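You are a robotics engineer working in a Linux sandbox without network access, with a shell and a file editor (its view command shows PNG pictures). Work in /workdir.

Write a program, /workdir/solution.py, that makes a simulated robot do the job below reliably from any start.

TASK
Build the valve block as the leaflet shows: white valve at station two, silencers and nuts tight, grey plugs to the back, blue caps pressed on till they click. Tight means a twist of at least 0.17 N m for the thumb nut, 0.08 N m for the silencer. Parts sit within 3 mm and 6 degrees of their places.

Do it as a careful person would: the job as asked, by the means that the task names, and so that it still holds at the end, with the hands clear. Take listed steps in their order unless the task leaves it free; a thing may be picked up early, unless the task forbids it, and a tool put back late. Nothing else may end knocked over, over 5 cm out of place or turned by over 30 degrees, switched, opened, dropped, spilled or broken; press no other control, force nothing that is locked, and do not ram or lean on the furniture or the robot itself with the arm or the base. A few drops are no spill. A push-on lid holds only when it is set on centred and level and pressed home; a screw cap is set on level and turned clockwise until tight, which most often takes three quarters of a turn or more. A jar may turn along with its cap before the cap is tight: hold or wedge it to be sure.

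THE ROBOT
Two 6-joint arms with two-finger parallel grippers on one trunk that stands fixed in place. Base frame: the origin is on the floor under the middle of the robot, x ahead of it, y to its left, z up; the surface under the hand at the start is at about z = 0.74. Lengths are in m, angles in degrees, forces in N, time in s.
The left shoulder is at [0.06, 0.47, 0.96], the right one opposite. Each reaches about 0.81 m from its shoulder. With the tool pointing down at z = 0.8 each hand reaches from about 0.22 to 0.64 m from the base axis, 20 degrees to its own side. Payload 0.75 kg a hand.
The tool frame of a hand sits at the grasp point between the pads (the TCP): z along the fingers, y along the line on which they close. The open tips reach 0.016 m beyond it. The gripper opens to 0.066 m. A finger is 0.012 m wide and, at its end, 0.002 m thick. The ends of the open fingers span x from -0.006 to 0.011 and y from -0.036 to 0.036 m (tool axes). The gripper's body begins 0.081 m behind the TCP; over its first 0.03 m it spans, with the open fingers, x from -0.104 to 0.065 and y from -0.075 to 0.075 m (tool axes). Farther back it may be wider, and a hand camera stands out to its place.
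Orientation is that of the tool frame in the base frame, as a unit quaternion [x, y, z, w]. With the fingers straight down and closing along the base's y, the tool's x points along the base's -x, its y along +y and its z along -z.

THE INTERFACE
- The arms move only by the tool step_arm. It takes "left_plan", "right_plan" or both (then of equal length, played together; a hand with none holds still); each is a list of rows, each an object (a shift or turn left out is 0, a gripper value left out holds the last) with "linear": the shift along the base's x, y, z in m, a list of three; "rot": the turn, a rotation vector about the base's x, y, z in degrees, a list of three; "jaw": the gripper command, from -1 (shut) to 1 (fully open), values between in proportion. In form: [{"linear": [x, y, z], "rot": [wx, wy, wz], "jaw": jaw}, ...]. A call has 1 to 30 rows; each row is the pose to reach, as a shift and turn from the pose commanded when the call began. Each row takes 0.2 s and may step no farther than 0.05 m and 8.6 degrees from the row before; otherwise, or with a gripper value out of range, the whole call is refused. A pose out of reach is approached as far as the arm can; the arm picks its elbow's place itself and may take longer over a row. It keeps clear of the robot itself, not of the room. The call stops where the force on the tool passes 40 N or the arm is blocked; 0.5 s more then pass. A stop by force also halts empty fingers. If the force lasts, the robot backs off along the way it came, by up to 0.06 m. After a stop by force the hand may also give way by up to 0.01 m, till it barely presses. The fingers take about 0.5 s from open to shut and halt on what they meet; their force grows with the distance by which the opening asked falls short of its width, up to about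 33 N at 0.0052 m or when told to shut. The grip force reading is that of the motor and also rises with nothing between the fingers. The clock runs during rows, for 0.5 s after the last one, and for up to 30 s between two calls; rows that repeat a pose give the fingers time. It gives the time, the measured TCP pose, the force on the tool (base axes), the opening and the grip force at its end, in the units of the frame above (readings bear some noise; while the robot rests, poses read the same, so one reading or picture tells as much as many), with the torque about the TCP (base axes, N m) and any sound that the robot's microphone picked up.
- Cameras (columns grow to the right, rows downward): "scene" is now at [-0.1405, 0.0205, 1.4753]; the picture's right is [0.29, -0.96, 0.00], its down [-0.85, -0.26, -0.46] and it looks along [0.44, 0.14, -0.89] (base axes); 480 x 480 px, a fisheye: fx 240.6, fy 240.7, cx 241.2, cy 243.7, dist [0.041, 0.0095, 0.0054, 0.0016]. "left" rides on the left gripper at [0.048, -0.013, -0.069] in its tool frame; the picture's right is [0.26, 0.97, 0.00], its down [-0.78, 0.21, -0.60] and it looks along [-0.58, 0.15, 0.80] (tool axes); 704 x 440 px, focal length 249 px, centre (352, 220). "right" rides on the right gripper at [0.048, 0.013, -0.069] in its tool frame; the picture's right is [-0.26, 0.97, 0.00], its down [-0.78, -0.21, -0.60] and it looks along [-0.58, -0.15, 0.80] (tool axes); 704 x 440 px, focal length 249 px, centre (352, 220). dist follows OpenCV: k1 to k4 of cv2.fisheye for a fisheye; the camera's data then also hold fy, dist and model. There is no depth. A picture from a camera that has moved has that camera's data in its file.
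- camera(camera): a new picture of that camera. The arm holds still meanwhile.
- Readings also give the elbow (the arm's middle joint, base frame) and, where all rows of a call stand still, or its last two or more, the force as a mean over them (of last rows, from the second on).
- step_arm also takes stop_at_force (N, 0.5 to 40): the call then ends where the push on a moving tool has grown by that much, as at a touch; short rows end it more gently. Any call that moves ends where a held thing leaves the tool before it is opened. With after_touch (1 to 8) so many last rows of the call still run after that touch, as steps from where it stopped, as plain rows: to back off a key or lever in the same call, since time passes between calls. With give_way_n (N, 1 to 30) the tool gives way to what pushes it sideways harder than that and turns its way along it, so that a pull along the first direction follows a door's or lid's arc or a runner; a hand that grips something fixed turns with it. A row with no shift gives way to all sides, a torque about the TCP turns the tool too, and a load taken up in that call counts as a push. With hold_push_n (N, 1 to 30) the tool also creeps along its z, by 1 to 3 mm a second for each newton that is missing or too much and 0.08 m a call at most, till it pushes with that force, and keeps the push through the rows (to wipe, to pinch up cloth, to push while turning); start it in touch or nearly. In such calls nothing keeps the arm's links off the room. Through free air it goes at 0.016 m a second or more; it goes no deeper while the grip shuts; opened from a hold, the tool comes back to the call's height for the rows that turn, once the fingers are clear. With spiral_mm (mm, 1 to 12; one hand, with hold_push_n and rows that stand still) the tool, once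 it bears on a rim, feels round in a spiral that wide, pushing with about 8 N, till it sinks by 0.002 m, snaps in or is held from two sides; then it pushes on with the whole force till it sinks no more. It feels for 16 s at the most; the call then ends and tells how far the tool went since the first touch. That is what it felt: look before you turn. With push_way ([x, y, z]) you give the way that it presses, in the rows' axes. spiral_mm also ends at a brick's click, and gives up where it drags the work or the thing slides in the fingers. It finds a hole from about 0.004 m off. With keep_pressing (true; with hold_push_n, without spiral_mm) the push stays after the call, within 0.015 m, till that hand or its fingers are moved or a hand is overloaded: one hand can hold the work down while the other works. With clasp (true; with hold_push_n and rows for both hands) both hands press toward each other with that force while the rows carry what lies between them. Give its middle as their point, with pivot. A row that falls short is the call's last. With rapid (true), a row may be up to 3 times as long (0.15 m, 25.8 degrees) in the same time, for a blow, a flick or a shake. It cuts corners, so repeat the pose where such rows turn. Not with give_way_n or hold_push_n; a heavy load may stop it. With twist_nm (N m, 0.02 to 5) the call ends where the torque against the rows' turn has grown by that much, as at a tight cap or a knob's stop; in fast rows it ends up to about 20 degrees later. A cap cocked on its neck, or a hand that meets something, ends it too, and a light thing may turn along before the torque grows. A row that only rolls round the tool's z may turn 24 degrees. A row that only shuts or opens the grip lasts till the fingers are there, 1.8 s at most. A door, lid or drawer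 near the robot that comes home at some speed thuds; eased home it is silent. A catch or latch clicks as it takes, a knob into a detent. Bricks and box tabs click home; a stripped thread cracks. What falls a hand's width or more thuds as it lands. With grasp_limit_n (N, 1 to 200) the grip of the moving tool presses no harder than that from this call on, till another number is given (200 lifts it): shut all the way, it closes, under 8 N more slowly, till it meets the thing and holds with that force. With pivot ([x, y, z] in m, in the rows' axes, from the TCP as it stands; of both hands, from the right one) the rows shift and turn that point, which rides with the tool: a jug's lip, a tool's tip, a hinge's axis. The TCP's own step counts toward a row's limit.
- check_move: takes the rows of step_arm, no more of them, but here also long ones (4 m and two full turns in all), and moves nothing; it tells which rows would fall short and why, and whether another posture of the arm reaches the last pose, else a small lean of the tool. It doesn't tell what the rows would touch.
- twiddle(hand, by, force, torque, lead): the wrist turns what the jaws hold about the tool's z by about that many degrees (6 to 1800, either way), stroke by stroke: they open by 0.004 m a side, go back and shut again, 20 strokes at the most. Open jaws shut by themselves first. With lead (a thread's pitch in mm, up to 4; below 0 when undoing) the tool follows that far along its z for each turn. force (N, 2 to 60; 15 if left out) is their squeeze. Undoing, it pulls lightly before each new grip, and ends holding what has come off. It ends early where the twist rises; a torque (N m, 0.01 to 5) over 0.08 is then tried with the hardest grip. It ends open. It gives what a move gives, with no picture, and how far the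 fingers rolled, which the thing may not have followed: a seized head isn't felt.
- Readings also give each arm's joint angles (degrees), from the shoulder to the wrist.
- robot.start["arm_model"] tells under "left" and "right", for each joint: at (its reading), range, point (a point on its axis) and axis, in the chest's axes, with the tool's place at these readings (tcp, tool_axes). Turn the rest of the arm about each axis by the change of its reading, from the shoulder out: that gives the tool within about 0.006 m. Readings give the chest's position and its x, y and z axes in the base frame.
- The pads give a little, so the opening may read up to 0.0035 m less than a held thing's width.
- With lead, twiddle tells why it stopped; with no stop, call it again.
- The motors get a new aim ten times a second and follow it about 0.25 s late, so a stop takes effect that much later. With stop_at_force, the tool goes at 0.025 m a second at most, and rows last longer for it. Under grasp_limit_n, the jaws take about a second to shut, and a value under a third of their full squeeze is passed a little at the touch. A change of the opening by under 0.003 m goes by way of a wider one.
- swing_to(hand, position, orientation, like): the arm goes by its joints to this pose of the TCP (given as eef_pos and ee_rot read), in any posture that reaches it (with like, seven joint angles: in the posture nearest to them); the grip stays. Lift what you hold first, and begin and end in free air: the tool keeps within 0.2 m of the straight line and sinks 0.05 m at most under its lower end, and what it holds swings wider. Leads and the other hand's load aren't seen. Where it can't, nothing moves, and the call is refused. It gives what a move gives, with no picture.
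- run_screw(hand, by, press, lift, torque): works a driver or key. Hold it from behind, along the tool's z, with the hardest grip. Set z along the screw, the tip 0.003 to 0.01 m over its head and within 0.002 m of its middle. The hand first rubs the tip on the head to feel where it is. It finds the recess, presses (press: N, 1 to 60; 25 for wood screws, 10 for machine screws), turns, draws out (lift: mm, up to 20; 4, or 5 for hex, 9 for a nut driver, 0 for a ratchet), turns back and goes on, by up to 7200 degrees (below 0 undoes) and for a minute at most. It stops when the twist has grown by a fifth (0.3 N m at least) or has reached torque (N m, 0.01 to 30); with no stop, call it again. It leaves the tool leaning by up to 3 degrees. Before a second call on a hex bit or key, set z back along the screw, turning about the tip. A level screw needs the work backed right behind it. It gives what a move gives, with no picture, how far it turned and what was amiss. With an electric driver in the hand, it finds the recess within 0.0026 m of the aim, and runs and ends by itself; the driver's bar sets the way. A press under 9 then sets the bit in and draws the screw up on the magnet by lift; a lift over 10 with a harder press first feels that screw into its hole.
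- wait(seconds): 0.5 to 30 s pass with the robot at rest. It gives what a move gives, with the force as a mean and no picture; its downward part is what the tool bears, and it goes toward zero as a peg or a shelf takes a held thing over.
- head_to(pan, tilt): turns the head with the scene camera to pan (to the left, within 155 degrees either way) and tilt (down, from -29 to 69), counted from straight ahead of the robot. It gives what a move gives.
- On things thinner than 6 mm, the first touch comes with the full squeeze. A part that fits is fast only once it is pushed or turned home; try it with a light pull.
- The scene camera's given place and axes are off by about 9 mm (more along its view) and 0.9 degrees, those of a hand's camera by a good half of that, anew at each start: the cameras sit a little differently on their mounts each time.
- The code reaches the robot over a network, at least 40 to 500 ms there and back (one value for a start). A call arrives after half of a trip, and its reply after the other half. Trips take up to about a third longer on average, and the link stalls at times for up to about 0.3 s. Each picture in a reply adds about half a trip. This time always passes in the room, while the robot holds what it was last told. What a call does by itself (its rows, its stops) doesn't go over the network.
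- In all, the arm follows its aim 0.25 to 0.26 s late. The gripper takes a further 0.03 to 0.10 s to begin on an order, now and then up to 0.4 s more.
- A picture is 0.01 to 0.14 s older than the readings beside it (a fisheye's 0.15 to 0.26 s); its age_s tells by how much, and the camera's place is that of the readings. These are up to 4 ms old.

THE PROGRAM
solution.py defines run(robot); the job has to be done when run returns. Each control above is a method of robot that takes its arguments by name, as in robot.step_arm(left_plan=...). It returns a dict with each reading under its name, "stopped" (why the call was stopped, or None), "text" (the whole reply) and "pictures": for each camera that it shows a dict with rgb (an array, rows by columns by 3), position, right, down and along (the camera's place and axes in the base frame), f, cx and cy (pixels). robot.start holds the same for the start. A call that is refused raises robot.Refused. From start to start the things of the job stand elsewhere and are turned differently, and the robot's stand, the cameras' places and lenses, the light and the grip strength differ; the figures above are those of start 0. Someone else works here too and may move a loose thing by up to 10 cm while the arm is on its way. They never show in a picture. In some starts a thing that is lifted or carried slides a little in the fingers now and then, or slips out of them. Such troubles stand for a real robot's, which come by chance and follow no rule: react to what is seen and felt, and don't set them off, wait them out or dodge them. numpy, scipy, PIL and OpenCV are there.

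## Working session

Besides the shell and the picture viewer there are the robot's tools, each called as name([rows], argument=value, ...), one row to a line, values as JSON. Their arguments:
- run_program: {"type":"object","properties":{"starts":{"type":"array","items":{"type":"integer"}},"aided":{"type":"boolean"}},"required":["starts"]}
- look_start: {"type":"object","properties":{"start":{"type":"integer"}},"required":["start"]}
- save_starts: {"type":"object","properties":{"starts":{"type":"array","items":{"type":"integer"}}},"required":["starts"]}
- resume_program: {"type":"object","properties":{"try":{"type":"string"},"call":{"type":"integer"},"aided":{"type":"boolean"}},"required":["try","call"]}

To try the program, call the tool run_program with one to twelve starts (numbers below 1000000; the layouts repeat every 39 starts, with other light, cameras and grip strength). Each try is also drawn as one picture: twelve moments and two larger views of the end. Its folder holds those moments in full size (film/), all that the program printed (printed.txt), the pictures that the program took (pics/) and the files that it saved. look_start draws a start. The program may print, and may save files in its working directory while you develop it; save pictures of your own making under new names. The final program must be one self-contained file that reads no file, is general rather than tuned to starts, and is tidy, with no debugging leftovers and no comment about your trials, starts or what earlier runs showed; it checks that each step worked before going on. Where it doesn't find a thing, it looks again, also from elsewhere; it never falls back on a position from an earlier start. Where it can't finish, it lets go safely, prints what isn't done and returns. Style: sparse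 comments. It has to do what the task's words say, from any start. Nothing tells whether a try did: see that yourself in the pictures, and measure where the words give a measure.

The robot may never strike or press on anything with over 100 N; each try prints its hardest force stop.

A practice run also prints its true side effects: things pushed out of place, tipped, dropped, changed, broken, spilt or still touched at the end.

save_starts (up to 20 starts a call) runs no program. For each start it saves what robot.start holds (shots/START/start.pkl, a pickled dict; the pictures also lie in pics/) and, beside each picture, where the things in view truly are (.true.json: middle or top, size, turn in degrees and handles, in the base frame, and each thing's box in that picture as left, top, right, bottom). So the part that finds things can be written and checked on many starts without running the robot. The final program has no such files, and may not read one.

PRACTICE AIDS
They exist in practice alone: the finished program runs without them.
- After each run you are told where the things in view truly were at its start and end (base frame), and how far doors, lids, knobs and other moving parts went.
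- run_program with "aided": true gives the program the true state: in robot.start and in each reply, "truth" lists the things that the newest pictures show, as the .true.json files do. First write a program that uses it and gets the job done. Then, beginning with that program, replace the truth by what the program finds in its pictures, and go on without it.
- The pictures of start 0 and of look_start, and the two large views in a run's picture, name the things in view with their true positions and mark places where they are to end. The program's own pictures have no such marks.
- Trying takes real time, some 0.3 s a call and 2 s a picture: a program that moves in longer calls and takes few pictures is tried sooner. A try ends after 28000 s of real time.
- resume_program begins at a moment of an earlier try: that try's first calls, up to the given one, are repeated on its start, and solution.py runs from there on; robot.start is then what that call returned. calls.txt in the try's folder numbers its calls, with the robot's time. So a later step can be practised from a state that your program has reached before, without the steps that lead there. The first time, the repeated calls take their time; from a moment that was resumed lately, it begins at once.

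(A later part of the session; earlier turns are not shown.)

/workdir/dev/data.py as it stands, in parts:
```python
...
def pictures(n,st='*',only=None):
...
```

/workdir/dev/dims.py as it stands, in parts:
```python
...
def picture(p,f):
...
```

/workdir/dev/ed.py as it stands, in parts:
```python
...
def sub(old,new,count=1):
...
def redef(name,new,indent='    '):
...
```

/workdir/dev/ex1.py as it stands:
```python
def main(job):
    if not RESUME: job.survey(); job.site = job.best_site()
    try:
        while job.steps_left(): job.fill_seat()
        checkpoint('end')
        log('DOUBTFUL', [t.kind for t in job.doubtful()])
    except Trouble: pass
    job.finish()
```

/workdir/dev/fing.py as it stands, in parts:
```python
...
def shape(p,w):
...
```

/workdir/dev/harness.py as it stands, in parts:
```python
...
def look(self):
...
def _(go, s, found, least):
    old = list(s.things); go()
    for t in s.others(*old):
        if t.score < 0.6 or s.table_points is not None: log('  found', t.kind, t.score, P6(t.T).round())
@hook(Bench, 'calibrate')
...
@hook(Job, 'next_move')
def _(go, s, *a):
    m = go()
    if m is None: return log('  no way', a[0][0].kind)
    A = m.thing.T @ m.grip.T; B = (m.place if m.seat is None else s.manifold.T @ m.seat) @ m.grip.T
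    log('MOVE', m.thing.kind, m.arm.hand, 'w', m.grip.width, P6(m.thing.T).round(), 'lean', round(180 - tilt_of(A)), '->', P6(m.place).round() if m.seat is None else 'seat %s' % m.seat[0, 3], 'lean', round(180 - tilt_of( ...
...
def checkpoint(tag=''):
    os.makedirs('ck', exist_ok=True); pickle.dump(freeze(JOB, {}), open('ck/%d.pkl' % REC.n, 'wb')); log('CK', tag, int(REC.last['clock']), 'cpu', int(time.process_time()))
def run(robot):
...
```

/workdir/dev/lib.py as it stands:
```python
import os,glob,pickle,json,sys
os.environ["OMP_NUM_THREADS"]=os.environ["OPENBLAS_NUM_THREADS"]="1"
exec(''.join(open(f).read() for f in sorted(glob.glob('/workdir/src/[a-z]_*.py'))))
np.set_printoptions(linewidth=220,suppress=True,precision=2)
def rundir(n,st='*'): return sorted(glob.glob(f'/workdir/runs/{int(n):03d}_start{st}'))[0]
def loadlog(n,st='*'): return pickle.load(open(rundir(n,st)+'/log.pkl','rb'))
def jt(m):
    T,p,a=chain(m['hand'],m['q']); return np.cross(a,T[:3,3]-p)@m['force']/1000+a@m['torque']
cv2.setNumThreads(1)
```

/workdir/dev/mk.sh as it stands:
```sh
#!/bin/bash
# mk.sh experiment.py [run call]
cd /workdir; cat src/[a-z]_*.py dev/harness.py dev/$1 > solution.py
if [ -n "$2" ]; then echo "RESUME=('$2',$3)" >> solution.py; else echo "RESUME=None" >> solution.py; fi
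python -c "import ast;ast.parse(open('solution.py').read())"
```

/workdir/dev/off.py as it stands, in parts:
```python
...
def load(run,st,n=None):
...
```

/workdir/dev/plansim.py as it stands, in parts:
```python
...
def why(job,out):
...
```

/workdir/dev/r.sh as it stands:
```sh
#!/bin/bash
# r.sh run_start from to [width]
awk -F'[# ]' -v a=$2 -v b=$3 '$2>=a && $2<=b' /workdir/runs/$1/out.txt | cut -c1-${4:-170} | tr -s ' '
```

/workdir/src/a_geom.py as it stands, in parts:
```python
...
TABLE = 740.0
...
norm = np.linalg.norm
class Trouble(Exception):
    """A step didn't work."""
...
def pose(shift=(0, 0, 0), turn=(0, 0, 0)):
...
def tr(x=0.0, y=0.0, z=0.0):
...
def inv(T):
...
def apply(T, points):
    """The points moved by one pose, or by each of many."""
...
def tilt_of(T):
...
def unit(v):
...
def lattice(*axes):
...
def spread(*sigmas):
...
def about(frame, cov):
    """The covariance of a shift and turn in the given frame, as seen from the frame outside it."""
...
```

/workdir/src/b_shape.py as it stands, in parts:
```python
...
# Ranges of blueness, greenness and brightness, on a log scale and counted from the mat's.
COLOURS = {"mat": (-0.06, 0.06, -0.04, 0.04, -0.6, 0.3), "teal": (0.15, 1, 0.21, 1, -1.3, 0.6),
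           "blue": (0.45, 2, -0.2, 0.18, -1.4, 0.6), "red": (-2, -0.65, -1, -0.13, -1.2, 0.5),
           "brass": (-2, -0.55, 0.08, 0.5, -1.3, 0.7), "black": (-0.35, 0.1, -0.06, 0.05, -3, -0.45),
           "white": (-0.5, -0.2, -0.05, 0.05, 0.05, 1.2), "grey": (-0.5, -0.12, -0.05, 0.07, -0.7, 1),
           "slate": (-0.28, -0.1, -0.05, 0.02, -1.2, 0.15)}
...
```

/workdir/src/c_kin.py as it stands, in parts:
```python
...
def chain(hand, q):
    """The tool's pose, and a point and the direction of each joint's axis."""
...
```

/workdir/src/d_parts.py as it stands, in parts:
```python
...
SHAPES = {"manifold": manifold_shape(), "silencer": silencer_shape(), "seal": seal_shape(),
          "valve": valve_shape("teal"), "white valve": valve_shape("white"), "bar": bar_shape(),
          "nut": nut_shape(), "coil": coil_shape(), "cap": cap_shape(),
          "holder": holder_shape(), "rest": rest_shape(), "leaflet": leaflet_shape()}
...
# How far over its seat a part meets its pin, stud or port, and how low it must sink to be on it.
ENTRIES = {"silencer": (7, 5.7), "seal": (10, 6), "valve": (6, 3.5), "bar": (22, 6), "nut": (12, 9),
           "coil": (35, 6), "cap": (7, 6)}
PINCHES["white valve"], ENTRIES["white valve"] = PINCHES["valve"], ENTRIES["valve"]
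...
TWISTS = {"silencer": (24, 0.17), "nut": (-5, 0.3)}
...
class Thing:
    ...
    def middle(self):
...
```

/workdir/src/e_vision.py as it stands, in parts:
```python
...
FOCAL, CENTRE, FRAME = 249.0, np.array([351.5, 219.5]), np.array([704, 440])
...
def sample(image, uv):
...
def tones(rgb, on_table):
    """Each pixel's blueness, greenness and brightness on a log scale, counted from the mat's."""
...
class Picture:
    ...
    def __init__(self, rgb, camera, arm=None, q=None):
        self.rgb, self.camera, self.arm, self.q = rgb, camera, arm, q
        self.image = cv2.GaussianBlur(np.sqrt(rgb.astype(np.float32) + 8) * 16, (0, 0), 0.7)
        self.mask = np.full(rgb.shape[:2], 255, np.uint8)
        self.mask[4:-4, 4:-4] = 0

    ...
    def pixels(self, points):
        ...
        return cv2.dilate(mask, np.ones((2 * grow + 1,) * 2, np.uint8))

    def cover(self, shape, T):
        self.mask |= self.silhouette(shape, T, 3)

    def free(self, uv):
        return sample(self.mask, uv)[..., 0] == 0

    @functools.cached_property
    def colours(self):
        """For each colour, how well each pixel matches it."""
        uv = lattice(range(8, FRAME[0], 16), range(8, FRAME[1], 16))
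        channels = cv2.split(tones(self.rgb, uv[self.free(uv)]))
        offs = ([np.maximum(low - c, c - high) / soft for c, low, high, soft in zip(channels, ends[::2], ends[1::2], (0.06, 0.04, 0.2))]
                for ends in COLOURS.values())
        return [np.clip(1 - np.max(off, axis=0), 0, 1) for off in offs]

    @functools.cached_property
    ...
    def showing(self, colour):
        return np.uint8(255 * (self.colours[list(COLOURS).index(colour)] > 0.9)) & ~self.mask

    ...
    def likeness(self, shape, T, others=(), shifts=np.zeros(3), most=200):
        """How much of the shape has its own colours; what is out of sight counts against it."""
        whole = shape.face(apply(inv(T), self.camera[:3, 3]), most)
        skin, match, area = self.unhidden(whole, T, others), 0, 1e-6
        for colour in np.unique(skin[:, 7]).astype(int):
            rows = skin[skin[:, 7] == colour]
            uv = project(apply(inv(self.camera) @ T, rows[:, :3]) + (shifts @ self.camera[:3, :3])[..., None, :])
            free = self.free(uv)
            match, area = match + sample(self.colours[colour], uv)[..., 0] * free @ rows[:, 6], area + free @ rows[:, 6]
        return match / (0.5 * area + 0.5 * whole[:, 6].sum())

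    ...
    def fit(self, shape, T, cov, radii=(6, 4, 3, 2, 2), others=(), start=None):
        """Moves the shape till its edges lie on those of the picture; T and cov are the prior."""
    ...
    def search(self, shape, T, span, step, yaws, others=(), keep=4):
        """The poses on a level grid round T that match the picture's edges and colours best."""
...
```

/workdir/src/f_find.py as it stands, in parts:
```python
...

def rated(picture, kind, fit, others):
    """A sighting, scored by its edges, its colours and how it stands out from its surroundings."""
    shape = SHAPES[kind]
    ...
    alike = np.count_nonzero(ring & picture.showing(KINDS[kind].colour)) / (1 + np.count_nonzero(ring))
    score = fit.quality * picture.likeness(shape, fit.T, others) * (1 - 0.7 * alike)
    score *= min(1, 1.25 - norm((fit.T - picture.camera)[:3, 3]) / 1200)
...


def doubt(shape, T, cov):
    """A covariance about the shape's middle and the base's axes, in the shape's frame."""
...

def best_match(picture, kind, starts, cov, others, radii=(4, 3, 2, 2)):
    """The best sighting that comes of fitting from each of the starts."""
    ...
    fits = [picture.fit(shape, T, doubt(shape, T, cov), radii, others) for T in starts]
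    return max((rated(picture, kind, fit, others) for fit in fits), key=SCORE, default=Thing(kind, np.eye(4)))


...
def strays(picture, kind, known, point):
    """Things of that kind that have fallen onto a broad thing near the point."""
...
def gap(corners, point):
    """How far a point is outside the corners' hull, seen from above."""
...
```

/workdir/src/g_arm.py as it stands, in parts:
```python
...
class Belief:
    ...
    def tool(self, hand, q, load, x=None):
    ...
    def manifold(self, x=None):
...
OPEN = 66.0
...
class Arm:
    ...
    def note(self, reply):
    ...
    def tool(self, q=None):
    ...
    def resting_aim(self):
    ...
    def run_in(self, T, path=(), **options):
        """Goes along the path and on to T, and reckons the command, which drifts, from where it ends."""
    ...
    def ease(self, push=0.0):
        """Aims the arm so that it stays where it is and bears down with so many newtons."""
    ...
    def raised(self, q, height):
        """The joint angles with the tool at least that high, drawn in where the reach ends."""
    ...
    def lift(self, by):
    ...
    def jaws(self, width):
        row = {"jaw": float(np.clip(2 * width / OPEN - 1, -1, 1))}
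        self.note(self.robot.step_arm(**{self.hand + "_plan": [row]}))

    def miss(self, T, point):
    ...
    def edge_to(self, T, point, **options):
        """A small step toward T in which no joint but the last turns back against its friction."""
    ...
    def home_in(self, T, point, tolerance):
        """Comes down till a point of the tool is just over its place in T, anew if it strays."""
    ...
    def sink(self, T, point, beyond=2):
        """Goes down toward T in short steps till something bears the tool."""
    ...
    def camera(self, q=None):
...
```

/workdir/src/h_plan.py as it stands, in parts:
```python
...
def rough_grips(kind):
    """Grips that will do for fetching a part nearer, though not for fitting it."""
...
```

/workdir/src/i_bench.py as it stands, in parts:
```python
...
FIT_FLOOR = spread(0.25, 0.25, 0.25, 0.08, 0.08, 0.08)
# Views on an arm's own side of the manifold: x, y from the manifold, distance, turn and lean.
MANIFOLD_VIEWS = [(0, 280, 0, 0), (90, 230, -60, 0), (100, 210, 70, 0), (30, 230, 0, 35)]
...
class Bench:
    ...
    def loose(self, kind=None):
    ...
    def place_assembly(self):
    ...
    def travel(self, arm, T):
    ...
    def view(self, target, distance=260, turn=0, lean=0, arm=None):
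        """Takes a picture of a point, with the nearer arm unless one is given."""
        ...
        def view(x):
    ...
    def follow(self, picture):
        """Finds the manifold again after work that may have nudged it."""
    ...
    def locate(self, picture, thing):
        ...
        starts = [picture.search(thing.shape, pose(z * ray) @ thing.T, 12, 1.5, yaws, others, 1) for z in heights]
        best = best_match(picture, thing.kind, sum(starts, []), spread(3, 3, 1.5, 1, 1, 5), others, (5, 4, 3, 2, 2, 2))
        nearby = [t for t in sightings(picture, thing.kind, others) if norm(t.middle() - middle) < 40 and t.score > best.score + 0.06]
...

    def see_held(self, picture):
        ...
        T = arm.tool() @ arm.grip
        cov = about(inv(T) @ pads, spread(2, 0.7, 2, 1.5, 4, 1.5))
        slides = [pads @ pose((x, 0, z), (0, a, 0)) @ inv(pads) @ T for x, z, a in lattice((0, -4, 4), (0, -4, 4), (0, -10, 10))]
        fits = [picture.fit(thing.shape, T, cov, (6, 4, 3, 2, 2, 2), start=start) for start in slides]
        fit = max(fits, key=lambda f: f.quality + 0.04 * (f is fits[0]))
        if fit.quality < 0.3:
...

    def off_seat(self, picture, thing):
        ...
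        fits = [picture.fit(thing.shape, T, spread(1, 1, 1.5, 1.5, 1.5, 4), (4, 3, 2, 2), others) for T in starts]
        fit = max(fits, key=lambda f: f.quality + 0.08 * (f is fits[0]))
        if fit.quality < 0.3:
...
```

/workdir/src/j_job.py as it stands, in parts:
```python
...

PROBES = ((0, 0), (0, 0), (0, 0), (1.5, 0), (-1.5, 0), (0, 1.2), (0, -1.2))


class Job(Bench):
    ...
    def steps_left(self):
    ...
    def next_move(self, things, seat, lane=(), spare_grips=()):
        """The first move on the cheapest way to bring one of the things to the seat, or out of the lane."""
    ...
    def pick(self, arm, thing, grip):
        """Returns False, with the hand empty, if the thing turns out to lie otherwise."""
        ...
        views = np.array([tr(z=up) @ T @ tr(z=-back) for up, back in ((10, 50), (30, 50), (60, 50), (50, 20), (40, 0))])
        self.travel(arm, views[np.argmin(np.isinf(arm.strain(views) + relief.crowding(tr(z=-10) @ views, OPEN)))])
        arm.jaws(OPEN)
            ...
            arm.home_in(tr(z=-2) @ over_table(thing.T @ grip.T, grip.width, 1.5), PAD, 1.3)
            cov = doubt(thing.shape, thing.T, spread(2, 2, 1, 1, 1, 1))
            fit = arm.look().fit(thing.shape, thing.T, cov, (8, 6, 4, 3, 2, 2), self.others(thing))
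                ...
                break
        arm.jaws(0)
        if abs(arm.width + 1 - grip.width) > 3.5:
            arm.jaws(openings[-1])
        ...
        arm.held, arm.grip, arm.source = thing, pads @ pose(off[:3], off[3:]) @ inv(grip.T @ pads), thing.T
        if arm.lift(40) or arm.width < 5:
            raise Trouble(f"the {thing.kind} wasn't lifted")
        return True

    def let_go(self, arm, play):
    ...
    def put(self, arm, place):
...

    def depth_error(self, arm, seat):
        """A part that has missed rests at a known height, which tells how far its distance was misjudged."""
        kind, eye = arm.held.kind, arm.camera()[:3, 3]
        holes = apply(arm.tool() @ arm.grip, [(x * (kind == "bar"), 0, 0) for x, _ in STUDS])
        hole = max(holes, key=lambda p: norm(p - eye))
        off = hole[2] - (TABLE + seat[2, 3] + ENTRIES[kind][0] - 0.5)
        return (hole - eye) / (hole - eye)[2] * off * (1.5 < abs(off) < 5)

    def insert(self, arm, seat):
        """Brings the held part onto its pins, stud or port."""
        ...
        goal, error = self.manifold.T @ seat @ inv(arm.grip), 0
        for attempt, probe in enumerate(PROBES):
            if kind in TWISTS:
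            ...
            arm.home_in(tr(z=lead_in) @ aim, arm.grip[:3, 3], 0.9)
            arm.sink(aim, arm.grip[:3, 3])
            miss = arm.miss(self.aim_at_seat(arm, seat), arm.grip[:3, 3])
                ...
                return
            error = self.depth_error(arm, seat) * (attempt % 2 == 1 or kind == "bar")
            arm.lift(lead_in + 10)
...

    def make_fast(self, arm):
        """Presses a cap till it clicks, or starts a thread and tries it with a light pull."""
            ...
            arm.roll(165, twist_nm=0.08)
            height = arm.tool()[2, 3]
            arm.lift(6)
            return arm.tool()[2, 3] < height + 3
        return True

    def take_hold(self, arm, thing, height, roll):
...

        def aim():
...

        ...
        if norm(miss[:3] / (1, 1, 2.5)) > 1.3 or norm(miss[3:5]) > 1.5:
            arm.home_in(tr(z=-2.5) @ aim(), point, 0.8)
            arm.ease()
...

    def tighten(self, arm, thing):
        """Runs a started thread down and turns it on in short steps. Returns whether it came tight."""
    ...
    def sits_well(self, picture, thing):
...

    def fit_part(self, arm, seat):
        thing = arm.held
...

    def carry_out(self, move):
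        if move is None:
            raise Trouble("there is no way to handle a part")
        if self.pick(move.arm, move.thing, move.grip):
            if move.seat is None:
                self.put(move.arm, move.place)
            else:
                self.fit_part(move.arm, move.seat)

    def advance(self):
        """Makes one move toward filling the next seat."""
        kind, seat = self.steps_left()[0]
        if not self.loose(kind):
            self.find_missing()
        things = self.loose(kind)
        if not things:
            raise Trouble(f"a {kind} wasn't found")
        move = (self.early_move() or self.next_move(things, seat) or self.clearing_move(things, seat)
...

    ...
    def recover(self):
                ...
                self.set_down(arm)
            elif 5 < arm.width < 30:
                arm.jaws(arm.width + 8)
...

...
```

View /tmp/a.png

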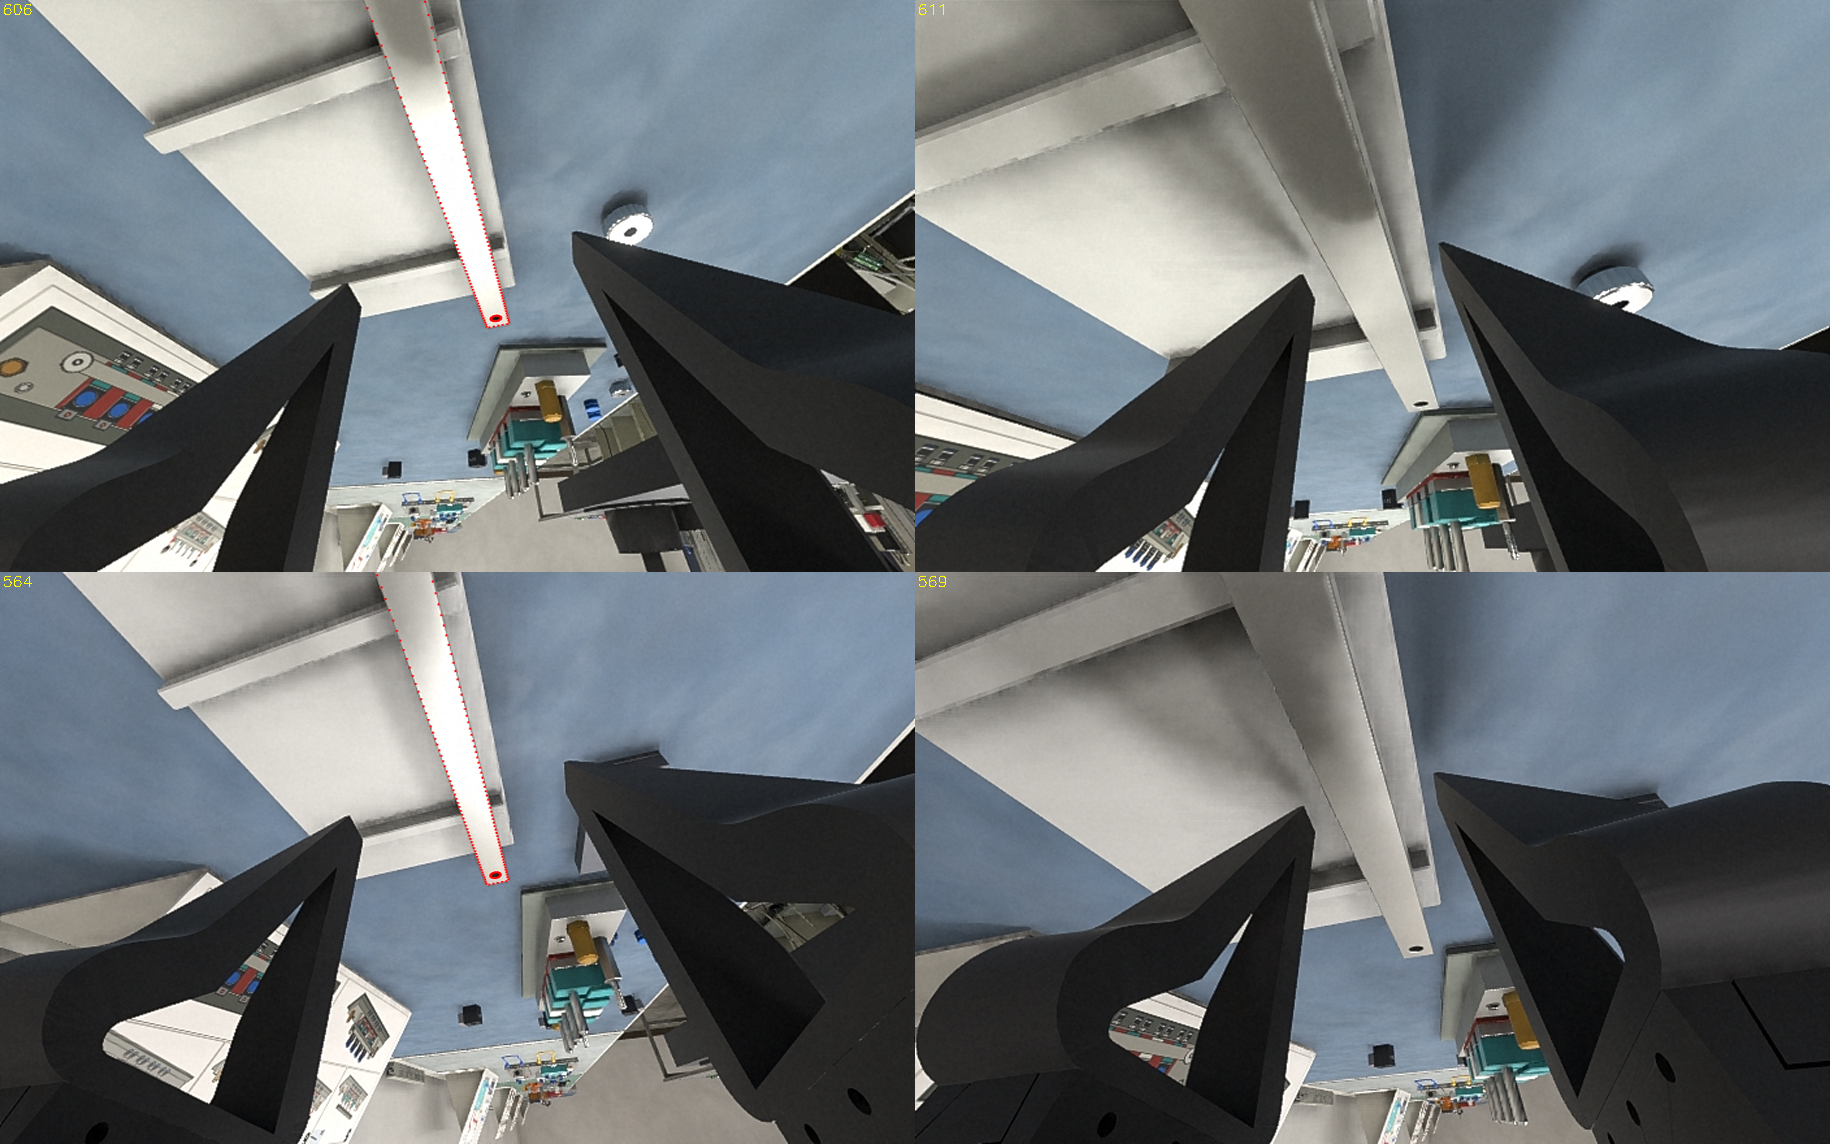

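```bash
cd /workdir/dev; ./r.sh 041_start29 575 700 120 | head -40;  ./r.sh 041_start32 324 375 120; ./r.sh 041_start33 473 525 120; ./r.sh 041_start34 464 515 120; ./r.sh 041_start27 978 1046 120
```

```text
#575 SITS white valve 0.65 [ 0.1 0. -0.1 -0.4 0.2] truth [-20.1 -0.2 34. -0. 0. ]
#575 CK 1170 cpu 182
#575 MOVE valve left w 56 [501. 214. 740. 61. 0.] lean 15 -> seat 20.0 lean 15 [ -51. 55. 51. -10. 64. -138.]
#579 locate True 0.78 [-0. 4.1 -2.4 -0.3 -0.2 0. ]
#587 picked True 0.43 w 55.0 [ 1.4 -0. -0.9 -0.1 0.4 -0. ]
#589 held 0.49 [-0.9 0.2 -1. 0.6 -6.8 -0.2]
#589 at [ 5.3 0.9 21.4 0.5 6.7] truth [ 1.2 1.2 22. -0. 0. ] F [ 3. -3. 2.]
#597 home 8 [ 1.4 -5.2 -15.4 -6.7 -0. -0.5] [-0.3 -0.4 -3.7 0.2 -0.3 -0.3]
#600 at [-1. -1.9 7. 0.2 0.2] truth [-1.2 -2.7 6. -0. 7. ] F [-5. 8. 10.]
#603 held 0.49 [-0. 0. 0. -0.1 0.1 -0. ]
#603 at [ 2.2 1. 17.5 0.2 0.8] truth [ 2.1 0.1 17. -0. 6. ] F [-7. 8. 0.]
#610 at [-2. -1.2 7.1 0.2 0.7] truth [-1.1 -1.7 6. -0. 8. ] F [-5. 5. 6.]
#613 held 0.48 [ 1.1 -0.1 1.1 0. 6.9 0.4]
#613 at [-6.4 -1. 23.7 -0.2 7.2] truth [-2.1 -1.6 23. -0. 7. ] F [ 2. -3. 3.]
#622 held 0.49 [ 0.1 0.1 -0.2 -0.2 -0. -0.2]
#622 at [-0.5 -0.2 -0.6 0. 0.8] truth [-0.1 -1.7 0. -0. 2. ] F [-8. 13. 9.]
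#627 SITS valve 0.49 [-0.2 -0. -0.3 -0.4 0.3] truth [20.1 0.2 34. -0. 0. ]
#627 CK 1263 cpu 191
#627 MOVE valve left w 22 [636. 363. 739. 59. 0.] lean 15 -> seat 60.0 lean 15 [-56. 52. 56. 14. 68. -63.]
#630 locate True 0.68 [-1.1 2.9 1.3 0.1 -0. -1.2]
#637 picked True 0.54 w 21.4 [-0.6 -0. 1.1 0.1 -0.2 0. ]
#639 held 0.6 [ 0.4 -0.4 0.8 0.4 1.1 -0.1]
#639 at [ 2.4 4. 14.3 0.3 1.7] truth [ 2.5 3.6 15. 1. 1. ] F [-6. 9. 1.]
#649 at [-2. -0.2 -0.8 -0. 1.4] truth [-0.8 -0.2 0. -0. 0. ] F [ 0. -2. 10.]
#654 SITS valve 0.63 [-0.5 0.6 0.4 0.2 1.1] truth [59.2 -0.2 34. -0. 0. ]
#654 CK 1316 cpu 198
#654 MOVE bar right w 16 [ 521. -398. 754. 103. 0.] lean 7 -> seat 0.0 lean 8 [ 47. 47. 62. 4. 66. -49.]
#659 locate True 0.9 [-3.5 0.3 -4.2 0. 0.2 0. ]
#667 picked True 0.67 w 15.0 [-0.4 -0. -2.6 -0.1 -0.3 -0. ]
#670 held 0.8 [ 0.1 -0.1 -1.6 0.1 1. 0.2]
#670 at [ -0. -0.1 39.1 -179.8 0.9] truth [-4.5 -0.7 40. -0. 1. ] F [2. 2. 3.]
#678 home 8 [ -0.1 0. -17.1 0.9 -0.1 -0.2] [ 0.3 -0.7 -1.1 0.4 0.3 0. ]
#681 at [ 1. -0.3 20.1 179.9 0.8] truth [-3.5 -0.8 22. -0. 0. ] F [ 5. 6. 12.]
#684 at [ -3.2 2.2 38.8 179.9 1.5] truth [-7.3 1.6 38. -0. 1. ] F [-5. -6. 1.]
#695 at [ 4.5 0. 0.7 -179.7 0.2] truth [ 0.6 -0.1 0. 1. 1. ] F [ 1. -1. 15.]
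#700 SITS bar 0.87 [ 0. -0.2 -0.4 0.2 0.1] truth [ 0.6 -16.1 68. 1. 0. ]
#700 CK 1395 cpu 203
#700 MOVE nut right w 24 [ 346. -188. 740. 0. 0.] lean 0 -> seat -98.0 lean 0 [41. 36. 79. -2. 64. 7.]
#324 SITS white valve 0.76 [-0.3 0.6 0.3 -0.1 0.4] truth [-20. 0.7 34. 0. 0. ]
#324 CK 665 cpu 154
#324 MOVE valve left w 22 [451. 263. 741. 165. 0.] lean 7 -> seat 20.0 lean 8 [-53. 51. 57. 8. 68. 125.]
#328 locate True 0.75 [-4.3 -6.2 -4.4 -0.5 0.1 -0.2]
#336 picked True 0.48 w 21.1 [ 0.5 -0. -1.1 0.3 -0.1 0. ]
#339 held 0.67 [ 1.3 -0.1 -1.9 0.1 0.7 0.1]
#339 at [ 0.4 0.6 24.5 -0.1 1. ] truth [ 0. 0.3 25. -1. 0. ] F [ 1. -2. 4.]
#348 home 9 [ -0.6 0.4 -18.5 -0.3 0.9 0.1] [ 0. -0.1 -3.5 -0. -0. 0.3]
#351 at [ 2.3 2.5 7. -0.2 0.7] truth [ 2.1 2.2 7. -1. 1. ] F [-9. 10. 8.]
#354 at [ 0.3 1.3 22.6 -0.3 0.2] truth [ 0.1 1.3 22. -1. 1. ] F [ 0. -2. 2.]
#361 at [0.2 0.9 5.5 0.6 0.6] truth [0.1 1.3 6. 0. 1. ] F [-8. 10. 5.]
#364 at [ 0.6 -1. 22.2 0.2 0.2] truth [ 0. -0.7 22. -1. 1. ] F [0. 1. 2.]
#372 at [-0.1 0.7 -0.4 0.5 0.3] truth [0. 0.3 0. 0. 1. ] F [-3. 1. 17.]
#473 MOVE valve left w 22 [299. 200. 740. 30. 0.] lean 8 -> seat 60.0 lean 8 [-55. 56. 47. 5. 73. 126.]
#476 locate True 0.69 [-0. -1.4 -3.4 -0.4 0.5 0.9]
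#484 picked True 0.46 w 21.3 [ 0.2 -0. -1.1 0.1 0.8 0. ]
#487 held 0.7 [ 1.4 -0.2 -2.5 -0.4 0.7 -0.4]
#487 at [ 0.1 0.9 22.6 0.7 0.5] truth [ 1.1 -0.8 22. -1. 1. ] F [ 1. -3. 2.]
#494 home 7 [ -0.9 0.2 -16.6 0.4 0.3 -0.7] [ 0.3 -0.5 -1.3 0.2 -0.6 0.1]
#496 at [-0.3 -0.3 6.2 -0.3 0.5] truth [ 0.1 -0.9 6. -1. 1. ] F [-2. 6. 5.]
#499 at [-2.4 -1.3 17.9 -0.6 0.9] truth [-0.8 -1.9 18. -1. 1. ] F [-8. 10. 1.]
#507 at [2.4 1.7 7.1 0.4 0.6] truth [ 3.1 0.3 7. -1. 1. ] F [ 2. -4. 7.]
#510 at [ 3. 1.4 25.6 0.4 0.7] truth [ 3.1 0.3 26. -1. 1. ] F [-1. -1. 2.]
#516 at [ 1.6 1.8 7.1 -0.1 0.5] truth [ 2.1 0.2 7. -1. 1. ] F [ 4. -7. 9.]
#519 at [ 0.6 -0.9 19.1 -0.4 0.6] truth [ 2.2 -1.7 19. -1. 1. ] F [ 4. -5. 2.]
#525 at [-0.2 0.8 5.1 0.5 0.3] truth [1.1 0.2 5. 0. 1. ] F [-1. 0. 13.]
#464 SITS valve 0.56 [ 0.3 -0.3 0.2 -0.9 0.5] truth [-60. -0. 34. 1. 0.]
#464 CK 1071 cpu 168
#464 MOVE white valve left w 22 [ 624. 138. 739. -130. 0.] lean 22 -> seat -20.0 lean 22 [-61. 63. 37. 23. 69. 
#467 locate True 0.64 [ 0.2 -1.9 1.2 0.1 0.1 0.2]
#475 picked True 0.57 w 21.6 [-0.4 0. 0.3 0. 0.6 0. ]
#477 held 0.65 [-0.1 -0.3 0.4 0.1 1.4 0. ]
#477 at [ 0.2 -0.3 18.5 0.1 1.4] truth [ 0. 0.7 19. 1. 0. ] F [ 1. -3. 2.]
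#484 home 7 [ 0.3 0.2 -12.5 0. -1.4 -0.1] [ 0.1 -1. -1.6 -0.2 -0.2 0. ]
#486 at [ 0.5 1.2 7.3 -0.2 0.4] truth [0. 1.7 7. 0. 1. ] F [-7. 10. 6.]
#489 at [-1.1 -0.3 22.1 -0. 0.3] truth [-1. 0.6 22. 0. 1. ] F [-0. 0. 3.]
#494 at [ 3.1 1.8 7.7 -0. 0.8] truth [3. 2.7 7. 0. 2. ] F [-2. 4. 4.]
#497 at [-0.4 0.1 17.4 0.1 0.2] truth [ 0. 0.7 17. 1. 1. ] F [ 2. -6. 2.]
#505 at [ 1.1 -1.4 0.1 -0.2 1.5] truth [ 1. -0.3 0. 0. 0. ] F [ 3. -8. 12.]
#510 SITS white valve 0.65 [ 0.2 -0.4 -0.4 0. 0.9] truth [-20. -0.3 34. 0. 0. ]
#510 CK 1161 cpu 179
#510 MOVE valve left w 22 [498. 236. 740. -70. 0.] lean 0 -> [320. 170. 740. -30. 0.] lean 0 [ -50. 28. 110. 3
#513 locate True 0.54 [-0.2 1.7 -3.7 -0.1 -0.3 1.3]
#978 SITS coil 0.7 [ 0.3 0.3 -0.1 0.2 0.6] truth [-18.7 12.9 64. -0. 0. ]
#978 CK 1980 cpu 276
#978 MOVE coil left w 22 [565. 236. 740. 106. 0.] lean 8 -> seat 20.0 lean 8 [-54. 58. 38. 4. 81. 124.]
#981 locate True 0.89 [ 3.2 -1.8 -1.7 0. 0.1 -0.9]
#989 home 7 [ -5.1 3.7 -63.6 0.2 0.1 -0.8] [ 0.9 -1.4 -1.6 0.4 -0.4 0.2]
#992 picked True 0.73 w 20.9 [ 0.4 0. -1.2 -0.2 -0.3 0. ]
#995 at [ 1. 0.4 49.1 0.1 0.2] truth [ 2.4 1.3 50. -0. 0. ] F [ 3. -6. 3.]
#1002 at [ 0.6 1.1 20.5 -0.1 0.1] truth [ 1.4 1.3 21. -0. 0. ] F [-1. 1. 3.]
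#1005 at [ 0.1 1.4 48.9 -0. 0.2] truth [ 1.3 2.3 49. -0. 0. ] F [-3. 2. 2.]
#1012 held 0.58 [ 0.7 -0. -0.6 0.2 1.2 0.1]
#1012 at [ 1.6 1.3 26.2 0. 0.4] truth [ 2.4 1.3 26. -0. 1. ] F [ 1. -2. 5.]
#1015 held 0.65 [-0.6 -0. 0.6 -0.1 -1.1 0.1]
#1015 at [ 1. -0.6 53.1 -0.1 0.2] truth [ 2.4 -0.7 54. -0. 1. ] F [-2. 4. 2.]
#1023 held 0.66 [ 0.6 0. -0.4 0.1 1.8 0.2]
#1023 at [ 1.1 1.5 18.9 -0.2 1.6] truth [ 2.4 1.3 19. -0. 0. ] F [ 1. -2. 4.]
#1026 held 0.65 [-0.4 0. 0.2 0. -1.4 -0.1]
#1026 at [ 1.2 -0.5 47.6 -0.1 0.7] truth [ 2.4 -0.7 48. -0. 0. ] F [-14. 19. -1.]
#1041 at [ 0.3 1.3 -0.8 0.3 0.3] truth [ 1.4 1.3 0. -0. 1. ] F [-1. 0. 12.]
#1046 SITS coil 0.75 [-0. 1. 0.3 0.3 0.9] truth [21.4 13.3 64. -0. 0. ]
#1046 CK 2094 cpu 290
#1046 no way coil
#1046 no way coil
#1046 no way coil
#1046 no way coil
#1046 no way coil
#1046 Traceback (most recent call last):
```

```bash
cd /workdir/dev; python - <<'E'
from ed import *
# memory
sub("return [np.clip(1 - np.max(off, axis=0), 0, 1) for off in offs]","return [np.uint8(100 * np.clip(1 - np.max(off, axis=0), 0, 1)) for off in offs]")
sub('"""For each colour, how well each pixel matches it."""','"""For each colour, how well each pixel matches it, in per cent."""')
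sub("self.colours[list(COLOURS).index(colour)] > 0.9","self.colours[list(COLOURS).index(colour)] > 90")
sub("return match / (0.5 * area + 0.5 * whole[:, 6].sum())","return match / 50 / (area + whole[:, 6].sum())")
# jaws
sub('''        self.note(self.robot.step_arm(**{self.hand + "_plan": [row]}))
''','''        reply = self.robot.step_arm(**{self.hand + "_plan": [row]})
        self.note(reply)
        if reply["stopped"]:
            self.aim = self.resting_aim()
''')
sub("elif 5 < arm.width < 30:","elif arm.width < 30:")
redef("home_in",'''    def home_in(self, T, point, tolerance, drop=14):
        """Comes down till a point of the tool is just over its place in T, anew if it strays."""
        miss = self.miss(T, point)
        for attempt in range(5):
            if attempt or norm(miss[:2]) > 3 or norm(miss[3:]) > 1.5 or abs(drop + 1 + miss[2]) > 7:
                rise = [self.raised(self.q, z) for z in np.arange(self.tool()[2, 3] + 6, T[2, 3] + drop, 8)]
                if self.run_in(tr(z=drop) @ T, rise):
                    raise Trouble("the hand met something")
            for _ in range(12):
                miss, borne = self.miss(T, point), self.force[2] > 14
                if -miss[2] < 4 + 5 * (self.fell_short or borne) and norm(miss[:2]) < tolerance * (1 + attempt / 3):
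                    return
                if -miss[2] < 1 + 8 * self.fell_short or borne:
                    break
                if self.edge_to(tr(z=max(2, -0.6 * miss[2] - 1)) @ T, point):
                    raise Trouble("the hand met something")
''')
redef("sink",'''    def sink(self, T, point, beyond=2, guided=0):
        """Goes down toward T in short steps till something bears the tool; more firmly where it is guided."""
        lag, height = 0, -self.miss(T, point)[2]
        while lag < (12 if 3 < height < guided else 4) and height > -beyond:
            step, before = np.clip(height + 1, 3, 6), height
            if height < guided:
                T = pose(self.miss(T, point)[:3] * [-0.5, -0.5, 0]) @ T
            self.edge_to(tr(z=height - step - 0.5) @ T, point)
            height = -self.miss(T, point)[2]
            lag = max(0, lag + step - (before - height) - 0.5)
''')
sub("arm.sink(aim, arm.grip[:3, 3])","arm.sink(aim, arm.grip[:3, 3], guided=(lead_in - 5) * (kind not in TWISTS))")
sub('"bar": (22, 6)','"bar": (22, 11)')
sub('"coil": (35, 6)','"coil": (35, 11)')
sub("arm.home_in(tr(z=-2.5) @ aim(), point, 0.8)","arm.home_in(tr(z=-2.5) @ aim(), point, 0.8, thing.shape.points[:, 2].max() + 7 - height)")
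sub('''            height = arm.tool()[2, 3]
            arm.lift(6)
            return arm.tool()[2, 3] < height + 3
''','''            for _ in range(2):
                height = arm.tool()[2, 3]
                arm.lift(6)
                if arm.tool()[2, 3] < height + 3:
                    return True
            return False
''')
# bar
sub('''        self.travel(arm, views[np.argmin(''','''        if thing.kind == "bar":
            views = np.vstack([pose(108 * unit(T[:3, 0] * [1, 1, 0]) - 36 * T[:3, 0]) @ views, views])
        self.travel(arm, views[np.argmin(''')
sub("cov = doubt(thing.shape, thing.T, spread(2, 2, 1, 1, 1, 1))","cov = BAR_PLAY if thing.kind == \"bar\" else doubt(thing.shape, thing.T, spread(2, 2, 1, 1, 1, 1))")
sub("cov = about(inv(T) @ pads, spread(2, 0.7, 2, 1.5, 4, 1.5))","cov = about(inv(T) @ pads, BAR_PLAY if thing.kind == \"bar\" else spread(2, 0.7, 2, 1.5, 4, 1.5))")
sub("f.quality + 0.04 * (f is fits[0]))","f.quality + 0.08 * (f is fits[0]))")
sub('''# Views on an arm's own''','''# Only a view of both its ends tells the bar's place along its length and its distance.
BAR_PLAY = spread(0.05, 1, 0.05, 1, 3, 1.5)
# Views on an arm's own''')
sub('''PROBES = ((0, 0), (0, 0), (0, 0), (1.5, 0), (-1.5, 0), (0, 1.2), (0, -1.2))
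''','''PROBES = ((0, 0), (0, 0), (0, 0), (1.5, 0), (-1.5, 0), (0, 1.2), (0, -1.2))
BAR_PROBES = ((0, 0), (0, 0), (1.6, 0), (-1.6, 0), (3.2, 0), (-3.2, 0))
''')
sub("enumerate(PROBES):",'enumerate(BAR_PROBES if kind == "bar" else PROBES):')
redef("depth_error",'''    def depth_error(self, arm, seat):
        """A part that has missed rests at a known height, which tells how far its distance was misjudged."""
        foot, eye = (arm.tool() @ arm.grip)[:3, 3], arm.camera()[:3, 3]
        off = foot[2] - (TABLE + seat[2, 3] + ENTRIES[arm.held.kind][0] - 0.5)
        return (foot - eye) / (foot - eye)[2] * off * (1.5 < abs(off) < 5)
''')
sub('(attempt % 2 == 1 or kind == "bar")','(attempt % 2 == 1 and kind != "bar")')
# pick: no lift; ease when borne
sub('''        arm.jaws(0)
        if abs(arm.width + 1 - grip.width) > 3.5:''','''        if arm.force[2] > 10:
            arm.ease()
        arm.jaws(0)
        if abs(arm.width + 1 - grip.width) > 3.5:''')
sub('''        if arm.lift(40) or arm.width < 5:
            raise Trouble(f"the {thing.kind} wasn't lifted")
        return True
''','''        return True
''')
redef("fit_part",'''    def secure(self, arm, seat):
        """Tightens the part on the seat if it has a thread, lets go of it and checks it."""
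        thing, arm.held = arm.held, None
        thing.seat, done = seat, False
        self.place_assembly()
        try:
            tight = thing.kind in TWISTS and self.tighten(arm, thing)
            self.let_go(arm, 8)
            arm.jaws(OPEN)
            views = itertools.chain([arm.look()], (self.view(thing.middle(), 170, turn, arm=arm) for turn in (0, 60, -60)))
            done = any(self.follow(picture) and self.sits_well(picture, thing) or tight for picture in views)
        finally:
            thing.seat = seat if done else None
        if not done:
            raise Trouble(f"the {thing.kind} doesn't sit right")
        if thing.kind in TWISTS and not tight:
            print(f"Not sure that the {thing.kind} at {seat[0, 3]:.0f} mm is tight.")
''')
redef("carry_out",'''    def carry_out(self, move):
        if move is None:
            raise Trouble("there is no way to handle a part")
        thing, arm, grip, place, seat = move
        if not self.pick(arm, thing, grip):
            return
        arm.snapped = False
        started = seat is not None and thing.kind in TWISTS and norm((thing.T - self.manifold.T @ seat)[:3, 3]) < 9
        if not (started and self.make_fast(arm)):
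            if arm.lift(40) or arm.width < 5:
                raise Trouble(f"the {thing.kind} wasn't lifted")
            if seat is None:
                self.put(arm, place)
                return
            self.insert(arm, seat)
        self.secure(arm, seat)
''')
sub('''        things = self.loose(kind)
        if not things:''','''        deck = apply(self.manifold.T, self.manifold.shape.points)
        things = [t for t in self.loose(kind) if gap(deck, t.middle()) < 0] or self.loose(kind)
        if not things:''')
sub("def _(go, s, *a):\n    m = go()","def _(go, s, *a, **k):\n    m = go()")
E
python - <<'E'
from off import *
job=load('041',34,560)
for p in pictures(41,34,[591,604]):
    T=[t[1] for t in p.rec['things'] if t[0]=='valve' and abs(t[1][0,3]-322)<9][0]; sh=SHAPES['valve']
    uv=lattice(range(8, FRAME[0], 16), range(8, FRAME[1], 16)); im=tones(p.rgb,uv[p.free(uv)])
    print(sample(im,p.pixels(apply(T,[(0,-15,35),(0,-22,35),(7,0,31),(7,20,31)]))).tolist())
    f=p.fit(sh,T,doubt(sh,T,spread(3,3,1.5,1,1,5)),(5,4,3,2,2,2)); print(f.quality,p.likeness(sh,f.T))
# edge quality where a thing is gone
for st,n in ((24,118),(24,1290),(27,70)):
    for p in pictures(41,st,[n]):
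        k,_,T,_,_=p.rec['fits'][0]; T=p.camera@T; sh=SHAPES[k]
        print(k,max(p.fit(sh,S,doubt(sh,S,spread(3,3,1.5,1,1,5)),(5,4,3,2,2,2)).quality for S in p.search(sh,T,12,1.5,[0])+[T]))
E
```

```text
[[0.12380388379096985, 0.1711580753326416, 0.4029192328453064], [0.16357681155204773, 0.1898869276046753, 0.369844526052475], [0.07453317195177078, 0.1468256413936615, 0.16874508559703827], [0.08002310991287231, 0.1501951813697815, 0.38809213042259216]]
0.6234534696073158 0.17593782131798782
[[0.11585342884063721, 0.1671297550201416, 0.4017792344093323], [0.14846572279930115, 0.17570438981056213, 0.3691537380218506], [0.061372339725494385, 0.1426195502281189, 0.24999412894248962], [0.12248195707798004, 0.1728101223707199, 0.3519895076751709]]
0.6078850032181559 0.2025709389827479
cap 0.005667022648718088
cap 0.7643312101910829
coil 0.012987815534945615
```

```bash
cd /workdir/dev; python - <<'E'
from ed import *
sub('"teal": (0.15, 1, 0.21, 1,','"teal": (0.08, 1, 0.16, 1,')
sub("def rated(picture, kind, fit, others):","def rated(picture, kind, fit, others, trust=0):")
sub("score = fit.quality * picture.likeness(shape, fit.T, others) * (1 - 0.7 * alike)","score = fit.quality * max(trust, picture.likeness(shape, fit.T, others) * (1 - 0.7 * alike))")
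sub("others, radii=(4, 3, 2, 2)):","others, radii=(4, 3, 2, 2), trust=0):")
sub("max((rated(picture, kind, fit, others) for","max((rated(picture, kind, fit, others, trust) for")
sub("best_match(picture, thing.kind, sum(starts, []), spread(3, 3, 1.5, 1, 1, 5), others, (5, 4, 3, 2, 2, 2))","best_match(picture, thing.kind, sum(starts, [thing.T]), spread(3, 3, 1.5, 1, 1, 5), others, (5, 4, 3, 2, 2, 2), 0.55)")
E
./r.sh 041_start24 1283 1300; python show.py 041:24 2 1 1290 1295
```

```text
#1287 SITS cap 0.71 [ 0.4 -0.3 0.5 -0. 0. ] truth [ 20.2 11.8 92. -60. 0. ]
#1287 CK 2921 cpu 330
#1287 MOVE cap right w 18 [252. 127. 740. -0. 0.] lean 15 -> seat 60.0 lean 15 [44. 36. 78. -1. 52. -1.]
#1290 TROUBLE the cap isn't where it was
#1295 found cap 0.82 [250. 124. 740. 0. 0.]
#1295 SITE [437.5 -32.5 740. -76.7 0. ]
#1295 MOVE cap right w 18 [250. 124. 740. 0. 0.] lean 15 -> seat 60.0 lean 15 [ 38. 41. 69. 14. 65. 107.]
#1300 locate True 0.79 [-0.3 -0.3 -1.2 -0.1 0. 0. ]
```

View /tmp/a.png

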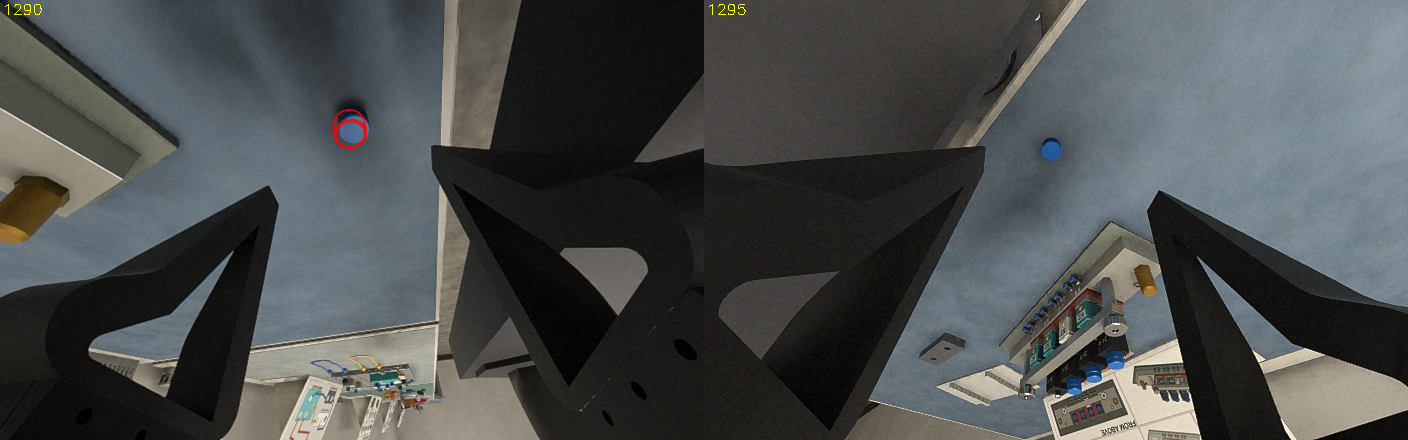

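```bash
cd /workdir/dev; (timeout 560 python plansim.py "[27,24,25,29,30]" 1 > /tmp/p0.txt 2>&1 & python - <<'E'
import sys; sys.argv=sys.argv[:1]
from plansim import *
job=load('041',27,1046); o=[]; why(job,o); print(o)
kind,seat=job.steps_left()[0]; t=time.time()
m=job.next_move(job.loose(kind),seat,spare_grips=rough_grips(kind)); print(m and (m.arm.hand,m.grip.cost,180-tilt_of(m.thing.T@m.grip.T)),time.time()-t)
import resource
rss=lambda:resource.getrusage(resource.RUSAGE_SELF).ru_maxrss//1024
print(rss()); ps=list(itertools.islice(pictures(41,27),18))
for p in ps: p.colours,p.grain
print(rss())
E
timeout 400 python plansim.py "[32,33,34,35]" 1; wait; cat /tmp/p0.txt)
```

```text
['M[426.0, 20.0, -91.0] seat [12.0, 1.0] free [12.0, 1.0]', '| [602.0, 19.0, 98.0, 0.0] pick [inf, inf] free [inf, inf]']
('left', 24, np.float64(37.50801399158124)) 12.005187273025513
134
322
32 [442, 56, -87] 24s sil sea=r22 bar:r0>0
33 [491, 69, -90] 51s cap coi nut DRAG52 sil sea=r23 val=l22 val nut bar:r0>0 bar:l30>30
34 [564, -94, -94] 57s cap cap cap nut DRAG114 sil sea=r8 whi=l22 val val nut coi coi:l30>30
35 [501, -202, -92] 34s cap DRAG50 sea=r0 val whi:l38>37 val val coi coi
27 [495, 28, -89] 84s cap coi DRAG52 sil sil sil:r47>45 sea=r15 val=l22 nut coi:l45>45
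24 [497, -32, -67] 41s cap nut DRAG73 sil sea=r8 val coi
25 [515, 68, -81] 37s cap cap nut nut DRAG110 sil sea=r15 val
29 [543, -86, 79] 57s sil cap cap cap nut DRAG114 sil sea=r0 val whi coi coi coi
30 [488, 14, -90] 42s cap cap cap DRAG52 sil sea=r15 coi=l30
```

```bash
cd /workdir/dev; python - <<'E'
from ed import *
sub('''        self.image = cv2.GaussianBlur(np.sqrt(rgb.astype(np.float32) + 8) * 16, (0, 0), 0.7)
''','')
sub('''    @functools.cached_property
    def grain(self):''','''    @property
    @functools.lru_cache(2)
    def image(self):
        return cv2.GaussianBlur(np.sqrt(self.rgb.astype(np.float32) + 8) * 16, (0, 0), 0.7)

    @property
    @functools.lru_cache(2)
    def grain(self):''')
sub("'cpu', int(time.process_time()))","'cpu', int(time.process_time()), 'mb', __import__('resource').getrusage(0).ru_maxrss // 1024)")
sub("if t.score < 0.6 or s.table_points","if t.score < 0.45 or s.table_points")
E
./mk.sh ex1.py
```

```text
(no output)
```

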